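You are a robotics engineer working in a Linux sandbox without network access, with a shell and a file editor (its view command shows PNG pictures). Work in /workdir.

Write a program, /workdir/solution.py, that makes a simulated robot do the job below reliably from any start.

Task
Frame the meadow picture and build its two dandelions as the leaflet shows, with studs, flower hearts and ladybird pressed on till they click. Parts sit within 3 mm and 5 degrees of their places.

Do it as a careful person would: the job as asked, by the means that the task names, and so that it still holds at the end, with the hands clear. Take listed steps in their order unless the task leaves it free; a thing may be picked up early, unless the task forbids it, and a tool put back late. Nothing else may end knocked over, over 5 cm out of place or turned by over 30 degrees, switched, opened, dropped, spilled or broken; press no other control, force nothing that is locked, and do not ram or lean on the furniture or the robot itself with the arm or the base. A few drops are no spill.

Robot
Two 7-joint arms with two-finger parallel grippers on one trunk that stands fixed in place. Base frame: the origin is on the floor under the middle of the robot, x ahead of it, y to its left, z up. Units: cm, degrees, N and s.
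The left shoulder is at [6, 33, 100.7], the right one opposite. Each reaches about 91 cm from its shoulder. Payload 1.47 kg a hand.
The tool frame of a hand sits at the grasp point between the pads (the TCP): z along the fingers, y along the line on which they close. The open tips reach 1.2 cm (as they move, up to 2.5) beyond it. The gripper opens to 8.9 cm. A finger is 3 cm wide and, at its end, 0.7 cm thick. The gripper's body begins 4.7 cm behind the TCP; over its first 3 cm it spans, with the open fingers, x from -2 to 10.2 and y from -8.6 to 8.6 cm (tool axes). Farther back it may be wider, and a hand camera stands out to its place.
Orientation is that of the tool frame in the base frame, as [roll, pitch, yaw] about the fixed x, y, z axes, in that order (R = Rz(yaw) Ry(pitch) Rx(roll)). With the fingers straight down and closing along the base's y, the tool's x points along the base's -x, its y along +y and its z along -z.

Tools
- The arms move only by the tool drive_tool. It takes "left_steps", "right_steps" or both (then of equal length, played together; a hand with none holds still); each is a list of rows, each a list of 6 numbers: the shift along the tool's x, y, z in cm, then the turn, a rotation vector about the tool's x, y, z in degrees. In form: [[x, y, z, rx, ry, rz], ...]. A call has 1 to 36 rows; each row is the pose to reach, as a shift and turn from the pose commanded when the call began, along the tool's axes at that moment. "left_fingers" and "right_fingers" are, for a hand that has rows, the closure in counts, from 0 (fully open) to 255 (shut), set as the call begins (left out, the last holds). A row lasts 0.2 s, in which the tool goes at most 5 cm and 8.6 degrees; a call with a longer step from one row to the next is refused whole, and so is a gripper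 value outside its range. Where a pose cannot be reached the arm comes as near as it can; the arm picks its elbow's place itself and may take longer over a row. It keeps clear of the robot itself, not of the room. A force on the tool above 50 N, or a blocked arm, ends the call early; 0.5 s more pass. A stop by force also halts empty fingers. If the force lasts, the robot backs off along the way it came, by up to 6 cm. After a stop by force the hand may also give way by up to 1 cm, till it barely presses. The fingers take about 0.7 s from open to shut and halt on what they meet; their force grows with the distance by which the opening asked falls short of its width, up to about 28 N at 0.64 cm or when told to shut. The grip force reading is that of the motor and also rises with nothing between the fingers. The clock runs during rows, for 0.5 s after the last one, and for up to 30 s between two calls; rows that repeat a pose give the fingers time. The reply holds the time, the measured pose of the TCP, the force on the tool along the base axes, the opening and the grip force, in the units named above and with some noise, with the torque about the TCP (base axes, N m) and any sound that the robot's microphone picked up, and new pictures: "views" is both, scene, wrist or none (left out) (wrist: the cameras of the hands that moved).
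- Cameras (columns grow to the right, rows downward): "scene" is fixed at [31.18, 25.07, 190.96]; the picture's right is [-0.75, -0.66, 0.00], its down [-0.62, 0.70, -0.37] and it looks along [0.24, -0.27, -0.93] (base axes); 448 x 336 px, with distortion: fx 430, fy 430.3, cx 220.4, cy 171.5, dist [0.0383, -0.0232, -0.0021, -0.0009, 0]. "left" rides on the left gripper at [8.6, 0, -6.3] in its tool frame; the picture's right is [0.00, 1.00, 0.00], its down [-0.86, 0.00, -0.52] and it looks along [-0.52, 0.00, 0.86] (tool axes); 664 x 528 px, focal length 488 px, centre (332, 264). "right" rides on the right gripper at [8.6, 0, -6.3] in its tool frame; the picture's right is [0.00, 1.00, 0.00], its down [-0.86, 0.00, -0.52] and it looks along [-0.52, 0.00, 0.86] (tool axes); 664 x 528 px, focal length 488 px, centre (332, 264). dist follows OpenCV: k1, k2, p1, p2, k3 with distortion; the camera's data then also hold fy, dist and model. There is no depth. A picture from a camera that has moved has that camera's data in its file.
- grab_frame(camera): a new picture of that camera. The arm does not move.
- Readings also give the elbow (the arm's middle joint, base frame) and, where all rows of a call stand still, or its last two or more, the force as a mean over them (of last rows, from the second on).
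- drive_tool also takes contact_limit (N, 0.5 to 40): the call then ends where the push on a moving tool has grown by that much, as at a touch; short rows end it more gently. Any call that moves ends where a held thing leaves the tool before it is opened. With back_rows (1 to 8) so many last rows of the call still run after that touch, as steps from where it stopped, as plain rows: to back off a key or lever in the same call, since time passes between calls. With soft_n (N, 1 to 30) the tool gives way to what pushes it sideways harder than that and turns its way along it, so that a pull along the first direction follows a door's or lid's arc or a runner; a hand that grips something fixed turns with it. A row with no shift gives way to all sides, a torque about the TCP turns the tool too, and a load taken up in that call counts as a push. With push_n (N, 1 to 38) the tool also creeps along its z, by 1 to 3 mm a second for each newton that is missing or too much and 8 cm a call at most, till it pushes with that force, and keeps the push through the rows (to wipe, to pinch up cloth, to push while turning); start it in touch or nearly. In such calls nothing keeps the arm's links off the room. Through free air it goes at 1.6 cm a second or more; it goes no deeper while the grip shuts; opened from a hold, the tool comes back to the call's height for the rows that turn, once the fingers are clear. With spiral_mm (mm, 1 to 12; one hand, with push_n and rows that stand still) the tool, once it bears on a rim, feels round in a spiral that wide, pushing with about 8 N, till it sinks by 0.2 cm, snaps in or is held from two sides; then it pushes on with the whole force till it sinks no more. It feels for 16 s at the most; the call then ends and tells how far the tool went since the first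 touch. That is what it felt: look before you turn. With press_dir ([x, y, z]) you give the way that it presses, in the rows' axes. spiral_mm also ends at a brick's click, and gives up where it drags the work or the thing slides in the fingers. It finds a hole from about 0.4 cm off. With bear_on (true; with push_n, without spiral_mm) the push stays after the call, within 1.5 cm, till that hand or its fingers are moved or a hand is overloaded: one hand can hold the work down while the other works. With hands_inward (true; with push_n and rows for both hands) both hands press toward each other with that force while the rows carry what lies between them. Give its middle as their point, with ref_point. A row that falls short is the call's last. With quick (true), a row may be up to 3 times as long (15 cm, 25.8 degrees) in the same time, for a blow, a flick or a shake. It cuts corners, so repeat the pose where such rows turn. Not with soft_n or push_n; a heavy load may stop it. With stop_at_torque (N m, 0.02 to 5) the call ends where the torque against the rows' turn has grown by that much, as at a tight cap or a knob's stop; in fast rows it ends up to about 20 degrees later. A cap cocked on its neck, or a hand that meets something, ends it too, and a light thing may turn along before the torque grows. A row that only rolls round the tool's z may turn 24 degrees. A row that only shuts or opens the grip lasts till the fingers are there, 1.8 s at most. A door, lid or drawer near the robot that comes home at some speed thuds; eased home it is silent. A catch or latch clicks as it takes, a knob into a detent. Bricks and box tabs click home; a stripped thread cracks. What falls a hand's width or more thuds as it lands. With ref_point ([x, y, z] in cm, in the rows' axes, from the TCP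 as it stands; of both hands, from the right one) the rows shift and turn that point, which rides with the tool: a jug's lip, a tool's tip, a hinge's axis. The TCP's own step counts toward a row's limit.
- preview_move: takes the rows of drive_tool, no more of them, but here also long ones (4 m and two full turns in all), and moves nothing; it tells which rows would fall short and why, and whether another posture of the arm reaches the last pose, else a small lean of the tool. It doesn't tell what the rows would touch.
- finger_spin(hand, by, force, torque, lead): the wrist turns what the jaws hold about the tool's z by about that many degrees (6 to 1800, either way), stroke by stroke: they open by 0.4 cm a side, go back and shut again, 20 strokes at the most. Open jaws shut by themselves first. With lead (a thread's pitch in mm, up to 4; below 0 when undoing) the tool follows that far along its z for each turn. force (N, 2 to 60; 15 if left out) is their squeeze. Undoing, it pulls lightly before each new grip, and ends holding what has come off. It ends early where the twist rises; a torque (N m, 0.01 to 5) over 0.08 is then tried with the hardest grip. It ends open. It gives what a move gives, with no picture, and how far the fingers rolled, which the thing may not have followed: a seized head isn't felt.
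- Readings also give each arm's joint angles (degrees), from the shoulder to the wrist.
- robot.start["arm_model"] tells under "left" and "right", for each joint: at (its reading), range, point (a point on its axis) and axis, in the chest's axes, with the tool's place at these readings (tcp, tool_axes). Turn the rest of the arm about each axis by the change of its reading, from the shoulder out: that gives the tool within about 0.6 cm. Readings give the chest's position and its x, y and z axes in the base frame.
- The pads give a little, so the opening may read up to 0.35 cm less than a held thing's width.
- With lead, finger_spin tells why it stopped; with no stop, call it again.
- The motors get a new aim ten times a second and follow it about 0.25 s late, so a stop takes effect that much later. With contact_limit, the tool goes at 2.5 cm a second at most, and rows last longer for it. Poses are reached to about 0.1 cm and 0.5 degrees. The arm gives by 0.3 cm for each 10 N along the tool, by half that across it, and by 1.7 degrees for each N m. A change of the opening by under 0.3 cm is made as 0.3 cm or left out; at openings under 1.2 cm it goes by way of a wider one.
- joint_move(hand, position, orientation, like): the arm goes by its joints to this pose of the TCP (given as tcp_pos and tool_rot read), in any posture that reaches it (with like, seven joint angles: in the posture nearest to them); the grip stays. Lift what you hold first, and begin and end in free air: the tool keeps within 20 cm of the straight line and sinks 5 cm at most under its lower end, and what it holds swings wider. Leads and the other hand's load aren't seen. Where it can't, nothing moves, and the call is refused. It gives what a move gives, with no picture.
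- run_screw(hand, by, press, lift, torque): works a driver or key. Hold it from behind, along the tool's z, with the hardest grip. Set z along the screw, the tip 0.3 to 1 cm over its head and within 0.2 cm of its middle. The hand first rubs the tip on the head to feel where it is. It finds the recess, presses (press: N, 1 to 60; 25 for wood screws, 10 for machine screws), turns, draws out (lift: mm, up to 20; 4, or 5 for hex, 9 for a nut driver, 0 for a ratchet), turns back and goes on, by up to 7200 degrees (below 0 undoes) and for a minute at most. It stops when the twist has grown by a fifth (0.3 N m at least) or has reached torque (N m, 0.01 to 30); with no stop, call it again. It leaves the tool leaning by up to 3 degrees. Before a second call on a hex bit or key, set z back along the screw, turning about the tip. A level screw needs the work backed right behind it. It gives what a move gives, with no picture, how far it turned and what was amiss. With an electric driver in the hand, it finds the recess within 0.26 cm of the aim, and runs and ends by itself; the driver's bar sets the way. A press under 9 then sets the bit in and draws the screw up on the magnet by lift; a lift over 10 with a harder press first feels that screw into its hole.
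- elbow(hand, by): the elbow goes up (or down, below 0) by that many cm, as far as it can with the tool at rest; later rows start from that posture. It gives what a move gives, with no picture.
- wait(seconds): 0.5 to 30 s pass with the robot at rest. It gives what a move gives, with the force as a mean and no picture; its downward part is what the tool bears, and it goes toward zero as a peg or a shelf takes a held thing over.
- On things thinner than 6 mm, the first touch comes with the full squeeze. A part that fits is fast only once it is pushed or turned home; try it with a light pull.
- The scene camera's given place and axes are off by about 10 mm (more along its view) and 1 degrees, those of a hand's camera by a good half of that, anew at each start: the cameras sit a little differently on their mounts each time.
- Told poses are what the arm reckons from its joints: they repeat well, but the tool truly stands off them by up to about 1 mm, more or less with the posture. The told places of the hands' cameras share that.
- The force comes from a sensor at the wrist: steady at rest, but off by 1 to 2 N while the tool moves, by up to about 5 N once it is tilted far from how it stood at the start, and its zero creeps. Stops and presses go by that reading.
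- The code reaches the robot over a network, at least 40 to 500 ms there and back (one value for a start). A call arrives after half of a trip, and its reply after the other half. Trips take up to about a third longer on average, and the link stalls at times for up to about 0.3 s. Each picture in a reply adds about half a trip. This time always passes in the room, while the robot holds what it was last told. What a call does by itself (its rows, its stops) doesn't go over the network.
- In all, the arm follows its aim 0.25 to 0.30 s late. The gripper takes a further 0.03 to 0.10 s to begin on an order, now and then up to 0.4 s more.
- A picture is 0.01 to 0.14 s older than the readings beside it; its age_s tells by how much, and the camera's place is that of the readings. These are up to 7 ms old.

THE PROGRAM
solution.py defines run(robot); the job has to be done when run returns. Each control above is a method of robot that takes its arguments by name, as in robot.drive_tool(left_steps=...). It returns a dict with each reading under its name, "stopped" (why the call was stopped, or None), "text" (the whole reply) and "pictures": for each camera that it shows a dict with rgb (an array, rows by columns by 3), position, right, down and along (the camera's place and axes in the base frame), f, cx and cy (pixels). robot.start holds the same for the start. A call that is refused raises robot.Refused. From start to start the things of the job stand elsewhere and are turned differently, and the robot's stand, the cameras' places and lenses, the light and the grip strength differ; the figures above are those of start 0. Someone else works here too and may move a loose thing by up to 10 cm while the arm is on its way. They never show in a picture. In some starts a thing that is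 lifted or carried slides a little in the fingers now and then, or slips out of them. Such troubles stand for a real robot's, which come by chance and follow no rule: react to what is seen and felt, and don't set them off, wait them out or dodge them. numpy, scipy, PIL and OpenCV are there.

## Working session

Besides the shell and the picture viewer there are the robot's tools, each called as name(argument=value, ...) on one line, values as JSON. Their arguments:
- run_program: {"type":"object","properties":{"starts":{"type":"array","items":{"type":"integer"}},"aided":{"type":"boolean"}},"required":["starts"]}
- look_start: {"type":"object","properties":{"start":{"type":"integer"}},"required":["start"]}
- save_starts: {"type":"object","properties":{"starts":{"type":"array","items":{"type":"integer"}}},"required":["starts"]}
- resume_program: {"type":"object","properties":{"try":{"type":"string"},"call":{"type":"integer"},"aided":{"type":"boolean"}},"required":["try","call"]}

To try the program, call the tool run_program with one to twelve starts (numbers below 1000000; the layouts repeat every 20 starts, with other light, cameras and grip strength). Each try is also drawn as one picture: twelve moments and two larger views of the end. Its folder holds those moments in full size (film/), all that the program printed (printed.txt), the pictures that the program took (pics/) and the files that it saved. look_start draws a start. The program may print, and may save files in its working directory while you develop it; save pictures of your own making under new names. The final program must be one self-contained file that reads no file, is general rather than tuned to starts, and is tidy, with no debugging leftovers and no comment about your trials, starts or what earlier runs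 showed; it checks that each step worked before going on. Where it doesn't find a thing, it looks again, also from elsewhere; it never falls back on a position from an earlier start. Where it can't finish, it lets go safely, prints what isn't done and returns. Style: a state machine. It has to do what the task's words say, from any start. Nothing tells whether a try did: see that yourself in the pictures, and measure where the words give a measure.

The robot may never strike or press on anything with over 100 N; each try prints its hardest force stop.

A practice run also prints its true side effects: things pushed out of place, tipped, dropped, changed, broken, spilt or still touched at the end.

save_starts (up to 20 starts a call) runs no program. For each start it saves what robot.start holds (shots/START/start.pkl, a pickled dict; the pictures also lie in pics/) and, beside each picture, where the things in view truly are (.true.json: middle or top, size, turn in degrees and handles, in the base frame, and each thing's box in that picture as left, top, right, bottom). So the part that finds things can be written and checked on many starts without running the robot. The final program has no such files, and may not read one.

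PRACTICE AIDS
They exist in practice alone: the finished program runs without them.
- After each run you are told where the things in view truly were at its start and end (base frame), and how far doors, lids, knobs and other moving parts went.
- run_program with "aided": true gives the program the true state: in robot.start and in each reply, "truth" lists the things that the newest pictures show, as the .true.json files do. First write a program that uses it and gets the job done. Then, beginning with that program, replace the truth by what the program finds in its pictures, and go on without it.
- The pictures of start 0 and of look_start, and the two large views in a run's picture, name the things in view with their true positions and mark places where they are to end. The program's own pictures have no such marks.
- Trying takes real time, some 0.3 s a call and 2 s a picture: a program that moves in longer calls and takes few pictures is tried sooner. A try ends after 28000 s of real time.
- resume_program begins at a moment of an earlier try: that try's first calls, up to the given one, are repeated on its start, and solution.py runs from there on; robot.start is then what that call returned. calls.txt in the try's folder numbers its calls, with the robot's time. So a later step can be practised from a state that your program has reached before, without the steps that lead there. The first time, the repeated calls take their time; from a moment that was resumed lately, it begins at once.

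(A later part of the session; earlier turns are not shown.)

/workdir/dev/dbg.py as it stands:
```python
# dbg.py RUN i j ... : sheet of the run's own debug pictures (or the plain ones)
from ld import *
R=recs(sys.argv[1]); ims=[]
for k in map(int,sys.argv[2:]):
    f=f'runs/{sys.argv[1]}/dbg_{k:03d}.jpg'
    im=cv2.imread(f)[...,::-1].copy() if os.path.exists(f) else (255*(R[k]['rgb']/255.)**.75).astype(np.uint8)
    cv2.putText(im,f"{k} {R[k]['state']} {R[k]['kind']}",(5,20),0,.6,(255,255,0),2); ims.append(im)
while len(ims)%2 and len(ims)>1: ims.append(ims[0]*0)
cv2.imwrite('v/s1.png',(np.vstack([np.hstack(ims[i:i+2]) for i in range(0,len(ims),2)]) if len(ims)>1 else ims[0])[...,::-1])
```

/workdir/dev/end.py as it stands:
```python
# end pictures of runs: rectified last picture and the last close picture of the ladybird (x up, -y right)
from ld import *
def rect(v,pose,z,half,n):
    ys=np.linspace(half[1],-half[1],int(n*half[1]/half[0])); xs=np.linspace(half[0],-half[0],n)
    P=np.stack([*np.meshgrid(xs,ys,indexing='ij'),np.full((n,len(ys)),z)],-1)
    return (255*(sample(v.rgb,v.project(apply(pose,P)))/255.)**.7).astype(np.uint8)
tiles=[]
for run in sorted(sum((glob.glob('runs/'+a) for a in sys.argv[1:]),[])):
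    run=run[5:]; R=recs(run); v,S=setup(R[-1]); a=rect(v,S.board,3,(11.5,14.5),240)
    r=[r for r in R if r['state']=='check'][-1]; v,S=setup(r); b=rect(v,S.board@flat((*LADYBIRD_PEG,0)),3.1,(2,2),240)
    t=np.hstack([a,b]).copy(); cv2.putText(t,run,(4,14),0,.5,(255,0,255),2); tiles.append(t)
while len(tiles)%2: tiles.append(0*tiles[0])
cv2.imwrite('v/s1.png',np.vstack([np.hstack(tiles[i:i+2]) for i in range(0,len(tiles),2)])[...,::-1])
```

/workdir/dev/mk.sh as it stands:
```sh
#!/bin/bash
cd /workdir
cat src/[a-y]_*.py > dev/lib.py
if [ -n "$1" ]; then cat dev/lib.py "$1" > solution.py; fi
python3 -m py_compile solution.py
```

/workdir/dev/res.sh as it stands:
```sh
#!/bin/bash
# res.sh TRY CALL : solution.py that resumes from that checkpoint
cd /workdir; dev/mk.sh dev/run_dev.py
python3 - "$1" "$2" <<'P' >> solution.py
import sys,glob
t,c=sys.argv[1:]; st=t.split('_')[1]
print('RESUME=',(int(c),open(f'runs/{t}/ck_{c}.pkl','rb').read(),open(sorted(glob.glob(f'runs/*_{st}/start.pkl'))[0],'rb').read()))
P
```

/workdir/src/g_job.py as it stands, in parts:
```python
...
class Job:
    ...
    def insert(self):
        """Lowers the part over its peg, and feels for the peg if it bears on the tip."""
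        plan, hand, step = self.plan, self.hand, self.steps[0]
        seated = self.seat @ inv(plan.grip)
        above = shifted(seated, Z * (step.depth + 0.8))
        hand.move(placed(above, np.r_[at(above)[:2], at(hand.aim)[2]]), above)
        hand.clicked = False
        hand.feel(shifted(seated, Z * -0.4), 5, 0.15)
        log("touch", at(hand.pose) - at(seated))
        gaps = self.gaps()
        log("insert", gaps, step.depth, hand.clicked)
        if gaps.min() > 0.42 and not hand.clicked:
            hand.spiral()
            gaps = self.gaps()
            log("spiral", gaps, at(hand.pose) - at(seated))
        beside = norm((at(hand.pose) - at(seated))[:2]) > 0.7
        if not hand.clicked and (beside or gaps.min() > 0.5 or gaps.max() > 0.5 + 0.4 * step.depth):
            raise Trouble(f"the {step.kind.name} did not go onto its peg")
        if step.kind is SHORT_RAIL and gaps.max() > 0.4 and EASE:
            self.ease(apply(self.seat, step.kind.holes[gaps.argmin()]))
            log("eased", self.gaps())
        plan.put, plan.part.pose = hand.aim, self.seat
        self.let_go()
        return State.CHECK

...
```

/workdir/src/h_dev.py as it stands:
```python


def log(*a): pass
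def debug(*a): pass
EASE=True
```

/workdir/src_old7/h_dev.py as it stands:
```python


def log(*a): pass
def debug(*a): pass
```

resume_program(try="039_start35", call=153)

```text
start 35: the program ran to its end; ended at 399 s after 36 calls; force stops 0; side effects: none; picture: runs/040_start35/film.png
truly, at the start (base frame, cm): long frame rail middle [46.6, 2.2, 74.9], turned -89.0 degrees; short frame rail middle [66.2, -17.1, 74.9], turned 5.0 degrees; long frame rail middle [52.9, -0.7, 74.9], turned -92.0 degrees; short frame rail middle [70.3, -31.4, 74.9], turned 130.0 degrees; calyx middle [48.8, 32.6, 74.4], turned -28.0 degrees; wide petal ring middle [67.0, 30.1, 74.4], turned -162.0 degrees; small petal ring middle [56.6, 23.3, 74.4], turned -89.0 degrees; calyx middle [86.7, 30.9, 74.4], turned -112.0 degrees; wide petal ring middle [69.3, 20.9, 74.4], turned -133.0 degrees; small petal ring middle [43.6, 24.9, 74.4], turned 160.0 degrees; corner stud middle [58.1, -27.9, 74.7], turned 19.0 degrees; corner stud middle [54.0, -31.4, 74.7], turned 163.0 degrees; corner stud middle [44.1, -36.1, 74.7], turned 144.0 degrees; corner stud middle [54.2, -22.0, 74.7], turned 30.0 degrees; flower heart middle [55.4, 36.2, 74.7], turned -34.0 degrees; flower heart middle [41.3, 11.6, 74.7], turned 9.0 degrees
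truly, at the end (base frame, cm): long frame rail middle [69.4, 1.3, 76.1], turned -90.0 degrees; short frame rail middle [60.6, -10.3, 76.1], turned 0.0 degrees; long frame rail middle [51.9, 1.5, 76.1], turned -90.0 degrees; short frame rail middle [60.8, 13.1, 76.1], turned 180.0 degrees; calyx middle [48.8, 32.6, 74.4], turned -28.0 degrees; wide petal ring middle [67.0, 30.1, 74.4], turned -162.0 degrees; small petal ring middle [56.6, 23.3, 74.4], turned -89.0 degrees; calyx middle [86.7, 30.9, 74.4], turned -112.0 degrees; wide petal ring middle [69.3, 20.9, 74.4], turned -133.0 degrees; small petal ring middle [43.6, 24.9, 74.4], turned 160.0 degrees; corner stud middle [58.1, -27.9, 74.7], turned 19.0 degrees; corner stud middle [54.0, -31.4, 74.7], turned 163.0 degrees; corner stud middle [44.1, -36.1, 74.7], turned 144.0 degrees; corner stud middle [54.2, -22.0, 74.7], turned 30.0 degrees; flower heart middle [55.4, 36.2, 74.7], turned -34.0 degrees; flower heart middle [41.3, 11.6, 74.7], turned 9.0 degrees
RETAKE | call 175 pic 6 t 370  [call 175 pic 6]
END calls 189 pics 9 t 398.5 real 133 MB 176 [call 189 pic 9]
```

```bash
cd /workdir; export OMP_NUM_THREADS=1 OPENBLAS_NUM_THREADS=1; cat runs/040_start35/log.txt; python3 dev/dbg.py 040_start35 4 5 8; dev/res.sh 039_start35 153; echo "STOP=4" >> solution.py
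```

```text
FIND_BOARD | call 153 pic 0 t 0 
PICK short rail [ 70.3 -31.5] right wind 307 lean 0 cost 5.9 spot None | call 153 pic 0 t 0 real 98
    width 2.6
    grip 0.95 [-0.02, 0.01, -0.04] [-0.1, -0.06, 0.3]
    grip 1.0 [0.04, -0.01, 0.06] [-0.36, 0.23, -0.05]
    board 0.93 [0.05, -0.03, 0.05] 0.28 bare 0.95 [0.01, -0.0, 0.0] -0.2
    pegs 0.98 [0.03, 0.02, 0.0]
    touch [0.05, 0.06, 0.38]
    grip 0.97 [-0.03, -0.01, -0.1] [-0.33, -1.72, -0.15]
    insert [0.82, 0.19] 1.75 False
    board 0.82 [-0.04, -0.02, -0.03] -0.02 bare 0.96 [0.01, -0.02, 0.0] -0.02
    check short rail (left side) 0.97 [0.86, -0.17]
    board 0.8 [-0.06, 0.01, 0.07] -0.03 bare 0.95 [0.07, 0.02, 0.0] -0.1
    check short rail (left side) 0.94 [0.91, 0.03]
RETAKE | call 175 pic 6 t 370 
    width 2.6
    grip 0.97 [-0.01, -0.0, 0.07] [-0.29, -0.94, 0.14]
    board 0.94 [0.0, 0.0, 0.04] 0.33 bare 1.0 [-0.0, -0.0, 0.0] -0.18
    pegs 0.95 [0.01, 0.01, 0.0]
    touch [-0.02, 0.0, -0.02]
    grip 0.97 [0.01, -0.01, -0.01] [-0.24, 0.04, -0.02]
    insert [-0.06, 0.04] 1.75 False
    board 0.85 [-0.03, -0.06, -0.01] 0.11 bare 0.97 [0.01, -0.02, 0.0] -0.06
    check short rail (left side) 0.93 [-0.14, -0.22]
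END calls 189 pics 9 t 398.5 real 133 MB 176
```

View /workdir/v/s1.png

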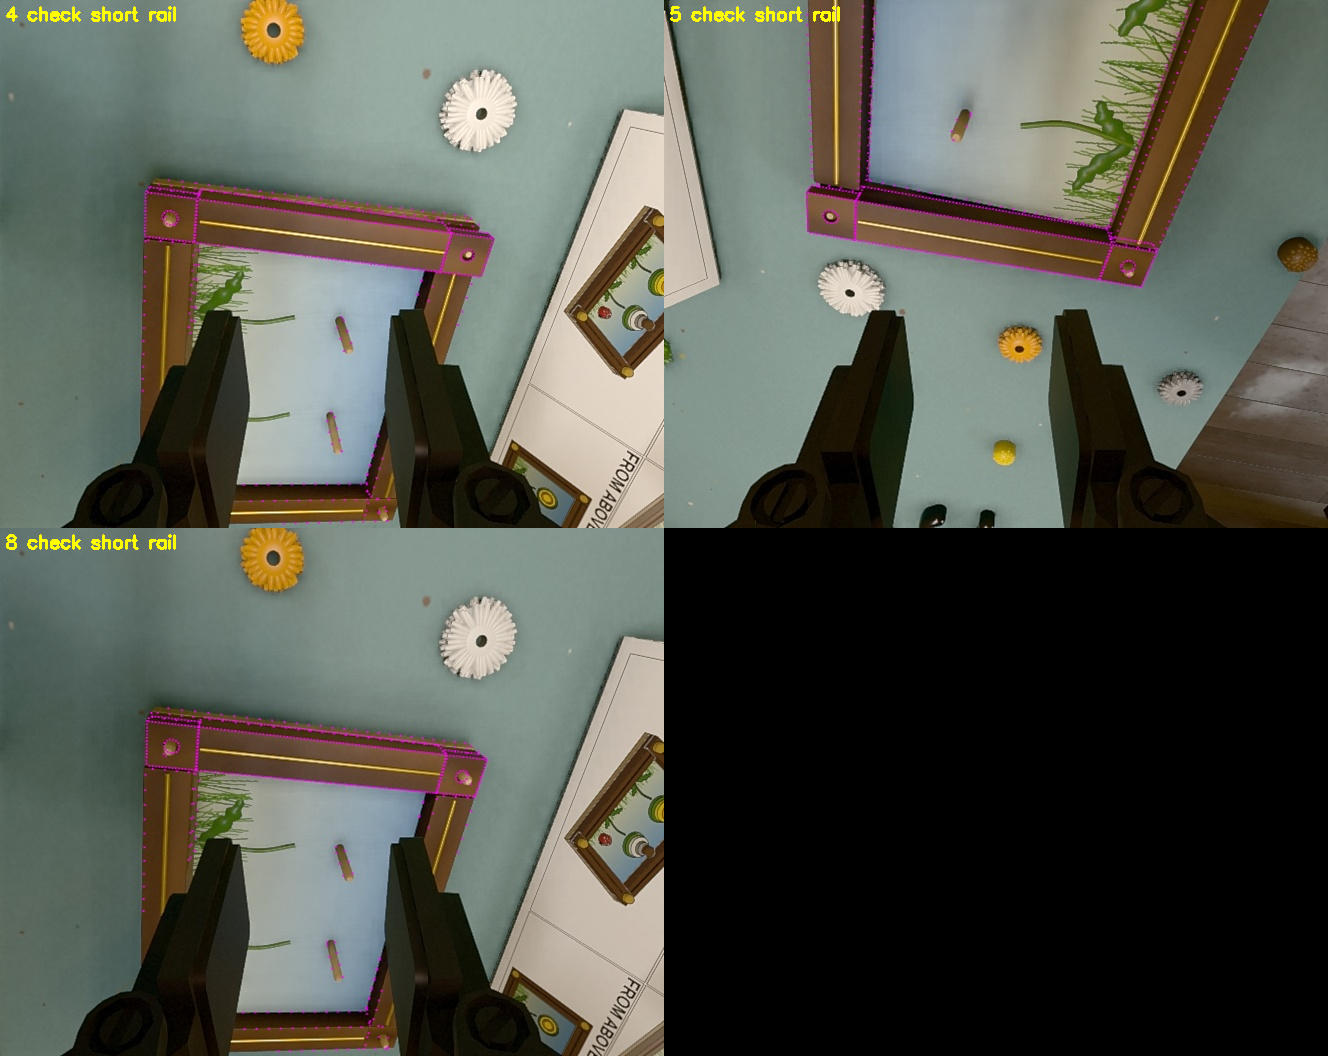

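resume_program(try="039_start35", call=153)

```text
start 35: the program ran to its end; ended at 364 s after 20 calls; force stops 0; side effects: none; picture: runs/041_start35/film.png
truly, at the start (base frame, cm): long frame rail middle [46.6, 2.2, 74.9], turned -89.0 degrees; short frame rail middle [66.2, -17.1, 74.9], turned 5.0 degrees; long frame rail middle [52.9, -0.7, 74.9], turned -92.0 degrees; short frame rail middle [70.3, -31.4, 74.9], turned 130.0 degrees; calyx middle [48.8, 32.6, 74.4], turned -28.0 degrees; wide petal ring middle [67.0, 30.1, 74.4], turned -162.0 degrees; small petal ring middle [56.6, 23.3, 74.4], turned -89.0 degrees; calyx middle [86.7, 30.9, 74.4], turned -112.0 degrees; wide petal ring middle [69.3, 20.9, 74.4], turned -133.0 degrees; small petal ring middle [43.6, 24.9, 74.4], turned 160.0 degrees; corner stud middle [58.1, -27.9, 74.7], turned 19.0 degrees; corner stud middle [54.0, -31.4, 74.7], turned 163.0 degrees; corner stud middle [44.1, -36.1, 74.7], turned 144.0 degrees; corner stud middle [54.2, -22.0, 74.7], turned 30.0 degrees; flower heart middle [55.4, 36.2, 74.7], turned -34.0 degrees; flower heart middle [41.3, 11.6, 74.7], turned 9.0 degrees
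truly, at the end (base frame, cm): long frame rail middle [69.4, 1.3, 76.1], turned -90.0 degrees; short frame rail middle [60.6, -10.2, 76.1], turned 0.0 degrees; long frame rail middle [52.0, 1.5, 76.1], turned -90.0 degrees; short frame rail middle [60.8, 13.2, 76.1], turned 180.0 degrees; calyx middle [48.8, 32.6, 74.4], turned -28.0 degrees; wide petal ring middle [67.0, 30.1, 74.4], turned -162.0 degrees; small petal ring middle [56.6, 23.3, 74.4], turned -89.0 degrees; calyx middle [86.7, 30.9, 74.4], turned -112.0 degrees; wide petal ring middle [69.3, 20.9, 74.4], turned -133.0 degrees; small petal ring middle [43.6, 24.9, 74.4], turned 160.0 degrees; corner stud middle [58.1, -27.9, 74.7], turned 19.0 degrees; corner stud middle [54.0, -31.4, 74.7], turned 163.0 degrees; corner stud middle [44.1, -36.1, 74.7], turned 144.0 degrees; corner stud middle [54.2, -22.0, 74.7], turned 30.0 degrees; flower heart middle [55.4, 36.2, 74.7], turned -34.0 degrees; flower heart middle [41.3, 11.6, 74.7], turned 9.0 degrees
END calls 173 pics 5 t 364.3 real 18 MB 173 [call 173 pic 5]
```

```bash
cd /workdir; cat runs/041_start35/log.txt; sed -i 's/ and EASE:/:/' src/g_job.py; sed -i '/EASE/d' src/h_dev.py; dev/mk.sh dev/run_dev.py; grep -n "^    spiral\|^    touch" runs/039_start30/log.txt | head -8; sed -n 8,22p runs/039_start30/log.txt | cut -c1-200
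```

```text
FIND_BOARD | call 153 pic 0 t 0 
PICK short rail [ 70.3 -31.5] right wind 307 lean 0 cost 5.9 spot None | call 153 pic 0 t 0 real 1
    width 2.6
    grip 0.96 [-0.03, 0.0, -0.06] [0.11, -0.14, -0.06]
    grip 0.99 [0.04, -0.01, 0.06] [-0.35, 0.27, 0.03]
    board 0.93 [0.02, -0.02, 0.06] 0.27 bare 0.94 [0.01, -0.0, 0.0] -0.2
    pegs 0.98 [0.02, 0.02, 0.0]
    touch [0.01, 0.02, -0.04]
    grip 0.97 [0.01, -0.01, -0.0] [-0.32, 0.08, 0.06]
    insert [-0.09, 0.01] 1.75 False
    board 0.89 [-0.01, -0.03, -0.01] 0.06 bare 0.95 [0.02, -0.02, 0.0] -0.08
    check short rail (left side) 0.94 [-0.18, -0.16]
END calls 173 pics 5 t 364.3 real 18 MB 173
13:    touch [0.01, 0.02, 2.47]
18:    spiral [-0.07, 0.09] [-0.0, -0.06, 0.0]
32:    touch [0.02, -0.0, -0.01]
44:    touch [0.02, 0.02, 0.89]
49:    spiral [0.21, -0.04] [0.0, -0.17, -0.06]
58:    touch [0.02, 0.0, 0.83]
63:    spiral [-0.01, -0.02] [0.11, -0.03, -0.16]
72:    touch [0.05, 0.01, 0.3]
    width 2.6
    grip 0.83 [0.03, 0.02, -0.03] [-0.19, 0.1, 0.13]
    grip 0.87 [0.01, -0.0, 0.05] [-0.07, 0.24, -0.02]
    board 0.99 [0.09, -0.08, -0.0] 0.0 bare 0.99 [0.0, -0.0, 0.0] -0.0
    pegs 1.0 [0.0, 0.01, 0.0]
    touch [0.01, 0.02, 2.47]
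    grip 0.87 [-0.0, -0.0, -0.03] [0.02, -0.14, -0.03]
    insert [2.46, 2.5] 2.65 False
    # 83 drive_tool stopped in row 2 (left hand): it sank and bears again, or is held from two sides; the commanded pose is now the measured one [('the left tool went since the first touch', [-0.02, -
    grip 0.8 [-0.02, -0.01, 0.02] [-0.1, 0.48, -0.11]
    spiral [-0.07, 0.09] [-0.0, -0.06, 0.0]
    board 0.99 [-0.06, 0.05, -0.02] 0.22 bare 0.99 [-0.0, -0.0, 0.0] 0.0
    check long rail (near side) 0.83 0.05 0.5
SLIDE | call 88 pic 27 t 209 [-6.0, -3.0, 0.0]
    board 0.87 [0.02, 0.03, -0.02] 0.14 bare 0.99 [-0.01, -0.01, 0.0] -0.06
```

run_program(starts=[36,37,38,39,55,49,48,43])

```text
start 36: the program ran to its end; ended at 865 s after 479 calls; force stops 0; side effects: none; picture: runs/042_start36/film.png
truly, at the start (base frame, cm): long frame rail middle [41.2, 5.2, 74.9], turned 87.0 degrees; short frame rail middle [59.7, -19.6, 74.9], turned 0.0 degrees; long frame rail middle [47.8, -3.0, 74.9], turned -85.0 degrees; short frame rail middle [69.3, -36.2, 74.9], turned -83.0 degrees; calyx middle [66.5, 20.4, 74.4], turned 16.0 degrees; wide petal ring middle [44.2, 29.2, 74.4], turned 31.0 degrees; small petal ring middle [56.0, 20.9, 74.4], turned 32.0 degrees; calyx middle [79.0, 33.6, 74.4], turned 24.0 degrees; wide petal ring middle [75.3, 24.6, 74.4], turned 105.0 degrees; small petal ring middle [65.5, 30.4, 74.4], turned 106.0 degrees; corner stud middle [46.2, -33.1, 74.7], turned 65.0 degrees; corner stud middle [49.6, -27.6, 74.7], turned 171.0 degrees; corner stud middle [53.6, -32.9, 74.7], turned -177.0 degrees; corner stud middle [40.7, -34.2, 74.7], turned -168.0 degrees; flower heart middle [42.3, 40.3, 74.7], turned -37.0 degrees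; flower heart middle [50.1, 17.3, 74.7], turned 44.0 degrees
truly, at the end (base frame, cm): long frame rail middle [70.3, -3.2, 76.1], turned -90.0 degrees; short frame rail middle [61.7, -14.9, 76.1], turned 0.0 degrees; long frame rail middle [53.0, -3.4, 76.1], turned -90.0 degrees; short frame rail middle [61.6, 8.5, 76.1], turned 0.0 degrees; calyx middle [63.8, 1.9, 76.1], turned 2.0 degrees; wide petal ring middle [63.8, 1.9, 77.0], turned 16.0 degrees; small petal ring middle [63.7, 2.0, 77.9], turned 17.0 degrees; calyx middle [64.7, -6.2, 76.1], turned 9.0 degrees; wide petal ring middle [64.6, -6.2, 77.0], turned 76.0 degrees; small petal ring middle [64.7, -6.3, 77.9], turned 76.0 degrees; corner stud middle [52.9, 8.4, 77.7], turned 111.0 degrees; corner stud middle [53.0, -15.0, 77.7], turned -174.0 degrees; corner stud middle [70.4, -14.9, 77.7], turned -162.0 degrees; corner stud middle [70.3, 8.5, 77.7], turned -136.0 degrees; flower heart middle [63.8, 1.9, 79.2], turned -53.0 degrees; flower heart middle [64.6, -6.2, 79.2], turned -76.0 degrees
PICK: the long rail does not lie between the fingers as it should [call 102 pic 30]
PICK: the long rail is not where it was [call 107 pic 31]
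PICK: the brown heart is not where it was [call 411 pic 97]
The picture is finished. [call 479 pic 111]
END calls 479 pics 111 t 864.5 real 624 MB 308 [call 479 pic 111]

start 37: the program ran to its end; ended at 2012 s after 1055 calls; force stops 0; side effects: dd stud2 on the floor; picture: runs/042_start37/film.png
truly, at the start (base frame, cm): long frame rail middle [46.1, -8.5, 74.9], turned -90.0 degrees; short frame rail middle [69.0, -46.0, 74.9], turned -64.0 degrees; long frame rail middle [52.9, -6.8, 74.9], turned -89.0 degrees; short frame rail middle [67.2, -32.8, 74.9], turned 0.0 degrees; calyx middle [65.5, 12.8, 74.4], turned 75.0 degrees; wide petal ring middle [81.3, 22.0, 74.4], turned -23.0 degrees; small petal ring middle [55.5, 22.8, 74.4], turned -88.0 degrees; calyx middle [73.4, 10.3, 74.4], turned -178.0 degrees; wide petal ring middle [62.4, 30.8, 74.4], turned -102.0 degrees; small petal ring middle [44.2, 13.6, 74.4], turned 167.0 degrees; corner stud middle [49.0, -39.0, 74.7], turned -76.0 degrees; corner stud middle [47.0, -25.7, 74.7], turned -69.0 degrees; corner stud middle [41.0, -4.7, 74.7], turned 143.0 degrees; corner stud middle [52.5, -30.2, 74.7], turned -112.0 degrees; flower heart middle [51.4, 14.2, 74.7], turned -160.0 degrees; flower heart middle [51.9, 28.9, 74.7], turned 68.0 degrees
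truly, at the end (base frame, cm): long frame rail middle [66.6, -5.3, 76.1], turned 90.0 degrees; short frame rail middle [57.7, 6.5, 76.1], turned 0.0 degrees; long frame rail middle [49.1, -5.2, 76.1], turned -90.0 degrees; short frame rail middle [57.9, -16.9, 76.1], turned 0.0 degrees; calyx middle [65.5, 12.8, 74.4], turned 75.0 degrees; wide petal ring middle [81.3, 22.0, 74.4], turned -23.0 degrees; small petal ring middle [55.5, 22.8, 74.4], turned -88.0 degrees; calyx middle [73.4, 10.3, 74.4], turned -178.0 degrees; wide petal ring middle [62.4, 30.8, 74.4], turned -102.0 degrees; small petal ring middle [44.2, 13.6, 74.4], turned 167.0 degrees; corner stud middle [49.1, 6.4, 77.7], turned -34.0 degrees; corner stud middle [49.1, -17.0, 77.7], turned -52.0 degrees; corner stud middle [66.5, -17.0, 77.7], turned -96.0 degrees; flower heart middle [51.4, 14.2, 74.7], turned -160.0 degrees; flower heart middle [51.9, 28.9, 74.7], turned 68.0 degrees; ladybird button middle [73.0, -27.8, 74.8], turned 15.0 degrees
    spiral [0.66, -0.1] [0.1, 0.05, -0.03] short rail [call 169 pic 45]
    # 232 drive_tool stopped in row 4 (right hand): the held thing left the tool; the commanded pose is now the measured one [] [call 232 pic 59]
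ALIGN: stopped in row 4 (right hand): the held thing left the tool; the commanded pose is now the measured one [call 232 pic 59]
    # 233 drive_tool None [('heard', 'thud')] [call 233 pic 59]
    LOST [41.14, -4.76, 80.89] stud [call 234 pic 59]
SEARCH | call 275 pic 69 t 535 ['stud'] [call 275 pic 69]
SEARCH | call 312 pic 79 t 604 ['stud'] [call 312 pic 79]
SEARCH | call 366 pic 97 t 701 ['stud'] [call 366 pic 97]
SEARCH | call 410 pic 109 t 782 ['stud'] [call 410 pic 109]
SEARCH | call 482 pic 131 t 913 ['stud'] [call 482 pic 131]
SEARCH | call 535 pic 144 t 1016 ['stud'] [call 535 pic 144]
SEARCH | call 567 pic 153 t 1074 ['stud'] [call 567 pic 153]
SEARCH | call 621 pic 170 t 1165 ['stud'] [call 621 pic 170]
SEARCH | call 668 pic 184 t 1255 ['stud'] [call 668 pic 184]
SEARCH | call 758 pic 209 t 1411 ['stud'] [call 758 pic 209]
No stud was found. [call 792 pic 218]
    LOST [57.92, -5.31, 73.91] stud [call 792 pic 218]
SEARCH | call 830 pic 228 t 1560 ['stud'] [call 830 pic 228]
No stud was found. [call 866 pic 237]
    LOST [57.92, -5.31, 74.06] stud [call 866 pic 237]
SEARCH | call 909 pic 247 t 1721 ['stud'] [call 909 pic 247]
No stud was found. [call 969 pic 264]
    LOST [57.92, -5.31, 74.06] stud [call 969 pic 264]
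SEARCH | call 1013 pic 274 t 1928 ['stud'] [call 1013 pic 274]
No stud was found. [call 1051 pic 285]
Not done: stud (far left corner), calyx (left flower), calyx (right flower), yellow wide ring (left flower), white wide ring (right flower), orange small ring (left flower), grey small ring (right flower), yellow heart (left flower), brown heart (right flower), ladybird (meadow) [call 1055 pic 285]
END calls 1055 pics 285 t 2012.3 real 1200 MB 481 [call 1055 pic 285]

start 38: the program ran to its end; ended at 961 s after 475 calls; force stops 0; side effects: none; picture: runs/042_start38/film.png
truly, at the start (base frame, cm): long frame rail middle [41.4, -9.7, 74.9], turned 96.0 degrees; short frame rail middle [56.5, -21.5, 74.9], turned -178.0 degrees; long frame rail middle [47.1, -3.2, 74.9], turned -91.0 degrees; short frame rail middle [65.8, -28.1, 74.9], turned 179.0 degrees; calyx middle [57.2, 17.5, 74.4], turned -39.0 degrees; wide petal ring middle [67.2, 19.3, 74.4], turned 162.0 degrees; small petal ring middle [76.7, 26.7, 74.4], turned -46.0 degrees; calyx middle [68.3, 29.9, 74.4], turned 153.0 degrees; wide petal ring middle [46.3, 16.2, 74.4], turned 144.0 degrees; small petal ring middle [46.2, 26.0, 74.4], turned 8.0 degrees; corner stud middle [74.5, -35.5, 74.7], turned -114.0 degrees; corner stud middle [56.6, -36.6, 74.7], turned 84.0 degrees; corner stud middle [39.8, 8.7, 74.7], turned -121.0 degrees; corner stud middle [50.5, -31.1, 74.7], turned -134.0 degrees; flower heart middle [49.0, 35.0, 74.7], turned -72.0 degrees; flower heart middle [58.1, 25.7, 74.7], turned 11.0 degrees
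truly, at the end (base frame, cm): long frame rail middle [70.4, -3.6, 76.1], turned 90.0 degrees; short frame rail middle [61.6, -15.3, 76.1], turned -180.0 degrees; long frame rail middle [53.0, -3.5, 76.1], turned -90.0 degrees; short frame rail middle [61.6, 8.1, 76.1], turned 0.0 degrees; calyx middle [63.8, 1.6, 76.1], turned -68.0 degrees; wide petal ring middle [63.8, 1.6, 77.0], turned 147.0 degrees; small petal ring middle [63.8, 1.6, 77.9], turned -76.0 degrees; calyx middle [64.6, -6.6, 76.1], turned 123.0 degrees; wide petal ring middle [64.6, -6.6, 77.0], turned 123.0 degrees; small petal ring middle [64.6, -6.6, 77.9], turned -23.0 degrees; corner stud middle [70.3, -15.3, 77.7], turned -68.0 degrees; corner stud middle [70.3, 8.1, 77.7], turned 102.0 degrees; corner stud middle [52.9, 8.1, 77.7], turned -134.0 degrees; corner stud middle [52.9, -15.3, 77.7], turned -119.0 degrees; flower heart middle [63.8, 1.6, 79.2], turned -102.0 degrees; flower heart middle [64.6, -6.6, 79.2], turned -20.0 degrees
PICK: the fingers hold 1.60 cm, not a long rail [call 96 pic 27]
The picture is finished. [call 475 pic 109]
END calls 475 pics 109 t 960.8 real 669 MB 306 [call 475 pic 109]

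start 39: the program ran to its end; ended at 914 s after 461 calls; force stops 0; side effects: none; picture: runs/042_start39/film.png
truly, at the start (base frame, cm): long frame rail middle [46.1, -8.5, 74.9], turned -90.0 degrees; short frame rail middle [67.4, -26.0, 74.9], turned 1.0 degrees; long frame rail middle [52.2, -9.9, 74.9], turned -93.0 degrees; short frame rail middle [65.1, -32.5, 74.9], turned 2.0 degrees; calyx middle [70.4, 11.1, 74.4], turned 118.0 degrees; wide petal ring middle [59.4, 12.6, 74.4], turned -101.0 degrees; small petal ring middle [66.0, 31.8, 74.4], turned -135.0 degrees; calyx middle [74.3, 27.6, 74.4], turned 57.0 degrees; wide petal ring middle [49.0, 29.8, 74.4], turned -172.0 degrees; small petal ring middle [51.3, 17.0, 74.4], turned -7.0 degrees; corner stud middle [73.4, -40.1, 74.7], turned -110.0 degrees; corner stud middle [48.6, -28.7, 74.7], turned -54.0 degrees; corner stud middle [50.1, 7.5, 74.7], turned -173.0 degrees; corner stud middle [43.2, -31.6, 74.7], turned 161.0 degrees; flower heart middle [44.2, 11.0, 74.7], turned 143.0 degrees; flower heart middle [59.2, 27.5, 74.7], turned -110.0 degrees
truly, at the end (base frame, cm): long frame rail middle [75.3, -8.5, 76.1], turned 90.0 degrees; short frame rail middle [66.6, -20.2, 76.1], turned 0.0 degrees; long frame rail middle [58.0, -8.4, 76.1], turned -90.0 degrees; short frame rail middle [66.5, 3.2, 76.1], turned 0.0 degrees; calyx middle [68.8, -3.3, 76.1], turned 60.0 degrees; wide petal ring middle [68.8, -3.3, 77.0], turned -116.0 degrees; small petal ring middle [68.8, -3.3, 77.9], turned -165.0 degrees; calyx middle [69.6, -11.5, 76.1], turned 42.0 degrees; wide petal ring middle [69.6, -11.5, 77.0], turned 158.0 degrees; small petal ring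 middle [69.6, -11.5, 77.9], turned -22.0 degrees; corner stud middle [75.3, -20.1, 77.7], turned -95.0 degrees; corner stud middle [57.9, -20.2, 77.7], turned -40.0 degrees; corner stud middle [57.8, 3.2, 77.7], turned -172.0 degrees; corner stud middle [75.2, 3.3, 77.7], turned -169.0 degrees; flower heart middle [68.8, -3.3, 79.2], turned 173.0 degrees; flower heart middle [69.6, -11.5, 79.2], turned -109.0 degrees
The picture is finished. [call 461 pic 107]
END calls 461 pics 107 t 914.1 real 654 MB 311 [call 461 pic 107]

start 55: the program ran to its end; ended at 1019 s after 500 calls; force stops 0; side effects: none; picture: runs/042_start55/film.png
truly, at the start (base frame, cm): long frame rail middle [46.6, 2.2, 74.9], turned -89.0 degrees; short frame rail middle [66.2, -17.1, 74.9], turned 5.0 degrees; long frame rail middle [52.9, -0.7, 74.9], turned -92.0 degrees; short frame rail middle [70.3, -31.4, 74.9], turned 130.0 degrees; calyx middle [48.8, 32.6, 74.4], turned -28.0 degrees; wide petal ring middle [67.0, 30.1, 74.4], turned -162.0 degrees; small petal ring middle [56.6, 23.3, 74.4], turned -89.0 degrees; calyx middle [86.7, 30.9, 74.4], turned -112.0 degrees; wide petal ring middle [69.3, 20.9, 74.4], turned -133.0 degrees; small petal ring middle [43.6, 24.9, 74.4], turned 160.0 degrees; corner stud middle [58.1, -27.9, 74.7], turned 19.0 degrees; corner stud middle [54.0, -31.4, 74.7], turned 163.0 degrees; corner stud middle [44.1, -36.1, 74.7], turned 144.0 degrees; corner stud middle [54.2, -22.0, 74.7], turned 30.0 degrees; flower heart middle [55.4, 36.2, 74.7], turned -34.0 degrees; flower heart middle [41.3, 11.6, 74.7], turned 9.0 degrees
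truly, at the end (base frame, cm): long frame rail middle [75.3, 1.6, 76.1], turned 90.0 degrees; short frame rail middle [66.7, -10.2, 76.1], turned 0.0 degrees; long frame rail middle [58.0, 1.5, 76.1], turned -90.0 degrees; short frame rail middle [66.5, 13.3, 76.1], turned -180.0 degrees; calyx middle [68.7, 6.8, 76.1], turned -73.0 degrees; wide petal ring middle [68.8, 6.7, 77.0], turned 167.0 degrees; small petal ring middle [68.8, 6.7, 77.9], turned -105.0 degrees; calyx middle [69.7, -1.4, 76.1], turned -141.0 degrees; wide petal ring middle [69.7, -1.4, 77.0], turned -148.0 degrees; small petal ring middle [69.6, -1.5, 77.9], turned 146.0 degrees; corner stud middle [75.4, -10.1, 77.7], turned 35.0 degrees; corner stud middle [57.8, 13.2, 77.7], turned -152.0 degrees; corner stud middle [75.2, 13.3, 77.7], turned -155.0 degrees; corner stud middle [58.0, -10.2, 77.7], turned 46.0 degrees; flower heart middle [68.8, 6.8, 79.2], turned 56.0 degrees; flower heart middle [69.6, -1.4, 79.2], turned 39.0 degrees
    spiral [0.34, 0.02] [-0.08, -0.09, -0.05] short rail [call 155 pic 41]
    spiral [-0.01, -0.06] [-0.23, 0.08, -0.1] short rail [call 177 pic 47]
The picture is finished. [call 500 pic 116]
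END calls 500 pics 116 t 1018.9 real 692 MB 306 [call 500 pic 116]

start 49: the program ran to its end; ended at 842 s after 472 calls; force stops 0; side effects: none; picture: runs/042_start49/film.png
truly, at the start (base frame, cm): long frame rail middle [40.1, 2.6, 74.9], turned -88.0 degrees; short frame rail middle [59.5, -22.7, 74.9], turned -3.0 degrees; long frame rail middle [45.9, 0.9, 74.9], turned -88.0 degrees; short frame rail middle [62.2, -27.8, 74.9], turned 0.0 degrees; calyx middle [74.2, 14.5, 74.4], turned -83.0 degrees; wide petal ring middle [44.3, 20.6, 74.4], turned 7.0 degrees; small petal ring middle [77.8, 21.5, 74.4], turned -150.0 degrees; calyx middle [57.2, 18.7, 74.4], turned 41.0 degrees; wide petal ring middle [48.2, 31.1, 74.4], turned 38.0 degrees; small petal ring middle [59.2, 37.6, 74.4], turned -17.0 degrees; corner stud middle [42.8, -15.1, 74.7], turned -26.0 degrees; corner stud middle [45.4, -38.6, 74.7], turned -101.0 degrees; corner stud middle [52.3, -34.0, 74.7], turned 102.0 degrees; corner stud middle [49.1, -30.0, 74.7], turned -89.0 degrees; flower heart middle [66.1, 32.0, 74.7], turned -44.0 degrees; flower heart middle [64.0, 15.6, 74.7], turned -61.0 degrees
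truly, at the end (base frame, cm): long frame rail middle [70.3, -3.7, 76.1], turned 90.0 degrees; short frame rail middle [61.5, -15.3, 76.1], turned 0.0 degrees; long frame rail middle [52.9, -3.5, 76.1], turned -90.0 degrees; short frame rail middle [61.6, 8.1, 76.1], turned 179.0 degrees; calyx middle [64.5, -6.7, 76.1], turned -99.0 degrees; wide petal ring middle [63.7, 1.5, 77.0], turned -9.0 degrees; small petal ring middle [63.7, 1.5, 77.9], turned 179.0 degrees; calyx middle [63.8, 1.6, 76.1], turned 26.0 degrees; wide petal ring middle [64.4, -6.6, 77.0], turned 7.0 degrees; small petal ring middle [64.5, -6.6, 77.9], turned -62.0 degrees; corner stud middle [52.7, -15.2, 77.7], turned -27.0 degrees; corner stud middle [70.3, 8.0, 77.7], turned -55.0 degrees; corner stud middle [52.9, 8.2, 77.7], turned 149.0 degrees; corner stud middle [70.1, -15.4, 77.7], turned -84.0 degrees; flower heart middle [63.8, 1.6, 79.2], turned -75.0 degrees; flower heart middle [64.5, -6.6, 79.2], turned -90.0 degrees
PICK: the fingers hold 0.86 cm, not a stud [call 194 pic 50]
The picture is finished. [call 472 pic 108]
END calls 472 pics 108 t 842.1 real 619 MB 310 [call 472 pic 108]

start 48: the program ran to its end; ended at 842 s after 459 calls; force stops 0; side effects: none; picture: runs/042_start48/film.png
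truly, at the start (base frame, cm): long frame rail middle [42.3, 6.6, 74.9], turned 92.0 degrees; short frame rail middle [62.9, -16.0, 74.9], turned 3.0 degrees; long frame rail middle [48.2, -0.6, 74.9], turned -90.0 degrees; short frame rail middle [67.8, -34.4, 74.9], turned 125.0 degrees; calyx middle [40.7, 42.5, 74.4], turned -26.0 degrees; wide petal ring middle [67.5, 30.5, 74.4], turned -61.0 degrees; small petal ring middle [60.6, 31.6, 74.4], turned -175.0 degrees; calyx middle [78.0, 34.7, 74.4], turned 161.0 degrees; wide petal ring middle [65.2, 20.0, 74.4], turned 138.0 degrees; small petal ring middle [57.2, 40.8, 74.4], turned 77.0 degrees; corner stud middle [35.8, 14.3, 74.7], turned -108.0 degrees; corner stud middle [42.1, -28.2, 74.7], turned -37.0 degrees; corner stud middle [41.2, -21.0, 74.7], turned -109.0 degrees; corner stud middle [51.5, -23.5, 74.7], turned 111.0 degrees; flower heart middle [57.6, 22.3, 74.7], turned -123.0 degrees; flower heart middle [51.6, 34.1, 74.7], turned -77.0 degrees
truly, at the end (base frame, cm): long frame rail middle [70.3, 1.3, 76.1], turned -90.0 degrees; short frame rail middle [61.6, -10.4, 76.1], turned 0.0 degrees; long frame rail middle [53.0, 1.4, 76.1], turned -90.0 degrees; short frame rail middle [61.6, 13.0, 76.1], turned 180.0 degrees; calyx middle [64.6, -1.7, 76.1], turned -71.0 degrees; wide petal ring middle [63.8, 6.4, 77.0], turned -91.0 degrees; small petal ring middle [63.7, 6.5, 77.9], turned 155.0 degrees; calyx middle [63.8, 6.5, 76.1], turned 131.0 degrees; wide petal ring middle [64.6, -1.7, 77.0], turned 107.0 degrees; small petal ring middle [64.6, -1.7, 77.9], turned 32.0 degrees; corner stud middle [52.9, 13.0, 77.7], turned -122.0 degrees; corner stud middle [70.3, 13.0, 77.7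], turned -8.0 degrees; corner stud middle [70.2, -10.4, 77.7], turned -79.0 degrees; corner stud middle [52.8, -10.4, 77.7], turned 127.0 degrees; flower heart middle [63.8, 6.5, 79.2], turned -138.0 degrees; flower heart middle [64.6, -1.7, 79.2], turned -122.0 degrees
The picture is finished. [call 459 pic 107]
END calls 459 pics 107 t 842.0 real 606 MB 305 [call 459 pic 107]

start 43: the program ran to its end; ended at 848 s after 454 calls; force stops 0; side effects: none; picture: runs/042_start43/film.png
truly, at the start (base frame, cm): long frame rail middle [46.6, -1.7, 74.9], turned -90.0 degrees; short frame rail middle [68.6, -21.7, 74.9], turned 12.0 degrees; long frame rail middle [52.4, 2.3, 74.9], turned -88.0 degrees; short frame rail middle [78.6, -34.0, 74.9], turned -30.0 degrees; calyx middle [61.8, 15.1, 74.4], turned 0.0 degrees; wide petal ring middle [43.8, 28.7, 74.4], turned -132.0 degrees; small petal ring middle [53.6, 19.0, 74.4], turned 174.0 degrees; calyx middle [70.6, 15.0, 74.4], turned 101.0 degrees; wide petal ring middle [54.8, 36.3, 74.4], turned 127.0 degrees; small petal ring middle [60.1, 22.2, 74.4], turned -179.0 degrees; corner stud middle [45.8, -27.4, 74.7], turned 10.0 degrees; corner stud middle [59.5, -33.6, 74.7], turned -22.0 degrees; corner stud middle [54.8, -27.3, 74.7], turned -132.0 degrees; corner stud middle [44.2, -19.0, 74.7], turned 140.0 degrees; flower heart middle [41.8, 18.0, 74.7], turned -179.0 degrees; flower heart middle [47.6, 21.7, 74.7], turned -32.0 degrees
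truly, at the end (base frame, cm): long frame rail middle [75.3, -3.5, 76.1], turned 90.0 degrees; short frame rail middle [66.7, -15.2, 76.1], turned 0.0 degrees; long frame rail middle [58.0, -3.4, 76.1], turned -90.0 degrees; short frame rail middle [66.6, 8.3, 76.1], turned 0.0 degrees; calyx middle [68.9, 1.7, 76.1], turned -14.0 degrees; wide petal ring middle [68.8, 1.8, 77.0], turned -147.0 degrees; small petal ring middle [68.8, 1.8, 77.9], turned 159.0 degrees; calyx middle [69.6, -6.5, 76.1], turned 131.0 degrees; wide petal ring middle [69.6, -6.5, 77.0], turned 83.0 degrees; small petal ring middle [69.5, -6.4, 77.9], turned 166.0 degrees; corner stud middle [57.9, 8.3, 77.7], turned 40.0 degrees; corner stud middle [75.3, 8.3, 77.7], turned 10.0 degrees; corner stud middle [75.3, -15.1, 77.7], turned -117.0 degrees; corner stud middle [57.9, -15.1, 77.7], turned 140.0 degrees; flower heart middle [68.8, 1.8, 79.2], turned 180.0 degrees; flower heart middle [69.6, -6.4, 79.2], turned -61.0 degrees
The picture is finished. [call 454 pic 106]
END calls 454 pics 106 t 848.2 real 600 MB 306 [call 454 pic 106]
```

```bash
cd /workdir; export OMP_NUM_THREADS=1 OPENBLAS_NUM_THREADS=1; grep -B3 -A2 eased runs/042_*/log.txt | grep "insert\|spiral\|eased\|check" | cut -c6-150; grep -h "check .* rail" runs/042_*/log.txt | sed 's/.*) //' | tr '\n' ';'; echo; grep -B4 -A12 "does not lie" runs/042_start36/log.txt | cut -c1-150; python3 dev/end.py '042_*' '039_*'; cp v/s1.png v/s2.png; python3 dev/dbg.py 042_start36 28 29 30 31
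```

```text
042_start37/log.txt-    spiral [0.66, -0.1] [0.1, 0.05, -0.03]
042_start37/log.txt:    eased [0.74, -0.09]
042_start37/log.txt-    check short rail (left side) 0.94 [-0.27, -0.36]
042_start38/log.txt-    insert [0.62, -0.18] 1.75 False
042_start38/log.txt:    eased [0.63, -0.15]
042_start38/log.txt-    check short rail (right side) 0.96 [0.11, 0.06]
042_start43/log.txt-    insert [0.42, -0.08] 1.75 False
042_start43/log.txt:    eased [0.45, -0.07]
042_start43/log.txt-    check short rail (right side) 0.94 [0.07, -0.12]
0.99 [-0.0, -0.14];0.98 [-0.12, -0.07];0.95 [0.05, -0.04];0.94 [-0.17, -0.06];0.99 [0.06, -0.13];0.99 [-0.1, -0.13];0.96 [-0.1, -0.12];0.94 [-0.27, -0.36];0.98 [0.02, -0.1];1.0 [-0.09, -0.16];0.96 [0.11, 0.06];0.99 [-0.1, 0.1];0.98 [0.03, -0.12];0.98 [-0.05, -0.15];0.97 [0.03, 0.04];0.96 [-0.15, -0.2];0.96 [-0.19, -0.03];0.97 [-0.07, -0.18];0.94 [0.07, -0.12];0.94 [-0.23, -0.16];0.98 [-0.07, -0.05];0.99 [0.0, -0.13];0.93 [-0.05, -0.02];0.93 [-0.21, -0.16];0.97 [-0.18, -0.03];0.97 [-0.1, -0.16];0.95 [0.01, -0.06];0.97 [-0.14, -0.03];0.98 [-0.0, -0.07];0.97 [-0.07, -0.07];0.94 [0.04, -0.05];0.94 [-0.16, -0.24];
    slid [0.04, -0.1, 0.0] -0.21
PICK long rail [41.2  5.2] left wind 130 lean 0 cost 3.8 spot None | call 95 pic 28 t 214 real 208
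    width 2.59
    grip 0.45 [0.15, -0.06, 0.45] [0.02, 6.55, -0.24]
PICK: the long rail does not lie between the fingers as it should
RECOVER | call 102 pic 30 t 227 
PICK long rail [41.2  5.2] left wind 299 lean 0 cost 3.7 spot None | call 104 pic 30 t 230 real 217
PICK: the long rail is not where it was
RECOVER | call 107 pic 31 t 236 
FIND_MOVED | call 109 pic 31 t 240 
PICK long rail [40.9 -1.2] right wind 221 lean 0 cost 3.9 spot None | call 114 pic 32 t 246 real 230
    width 2.59
    grip 0.84 [0.06, -0.0, 0.04] [-0.12, 0.21, 0.0]
    grip 0.78 [-0.02, 0.0, -0.0] [-0.05, -0.12, -0.01]
    board 0.92 [-0.06, -0.05, 0.02] 0.07 bare 0.92 [0.0, -0.0, 0.0] -0.0
    pegs 1.0 [-0.01, -0.01, 0.0]
    touch [0.05, -0.01, -0.02]
```

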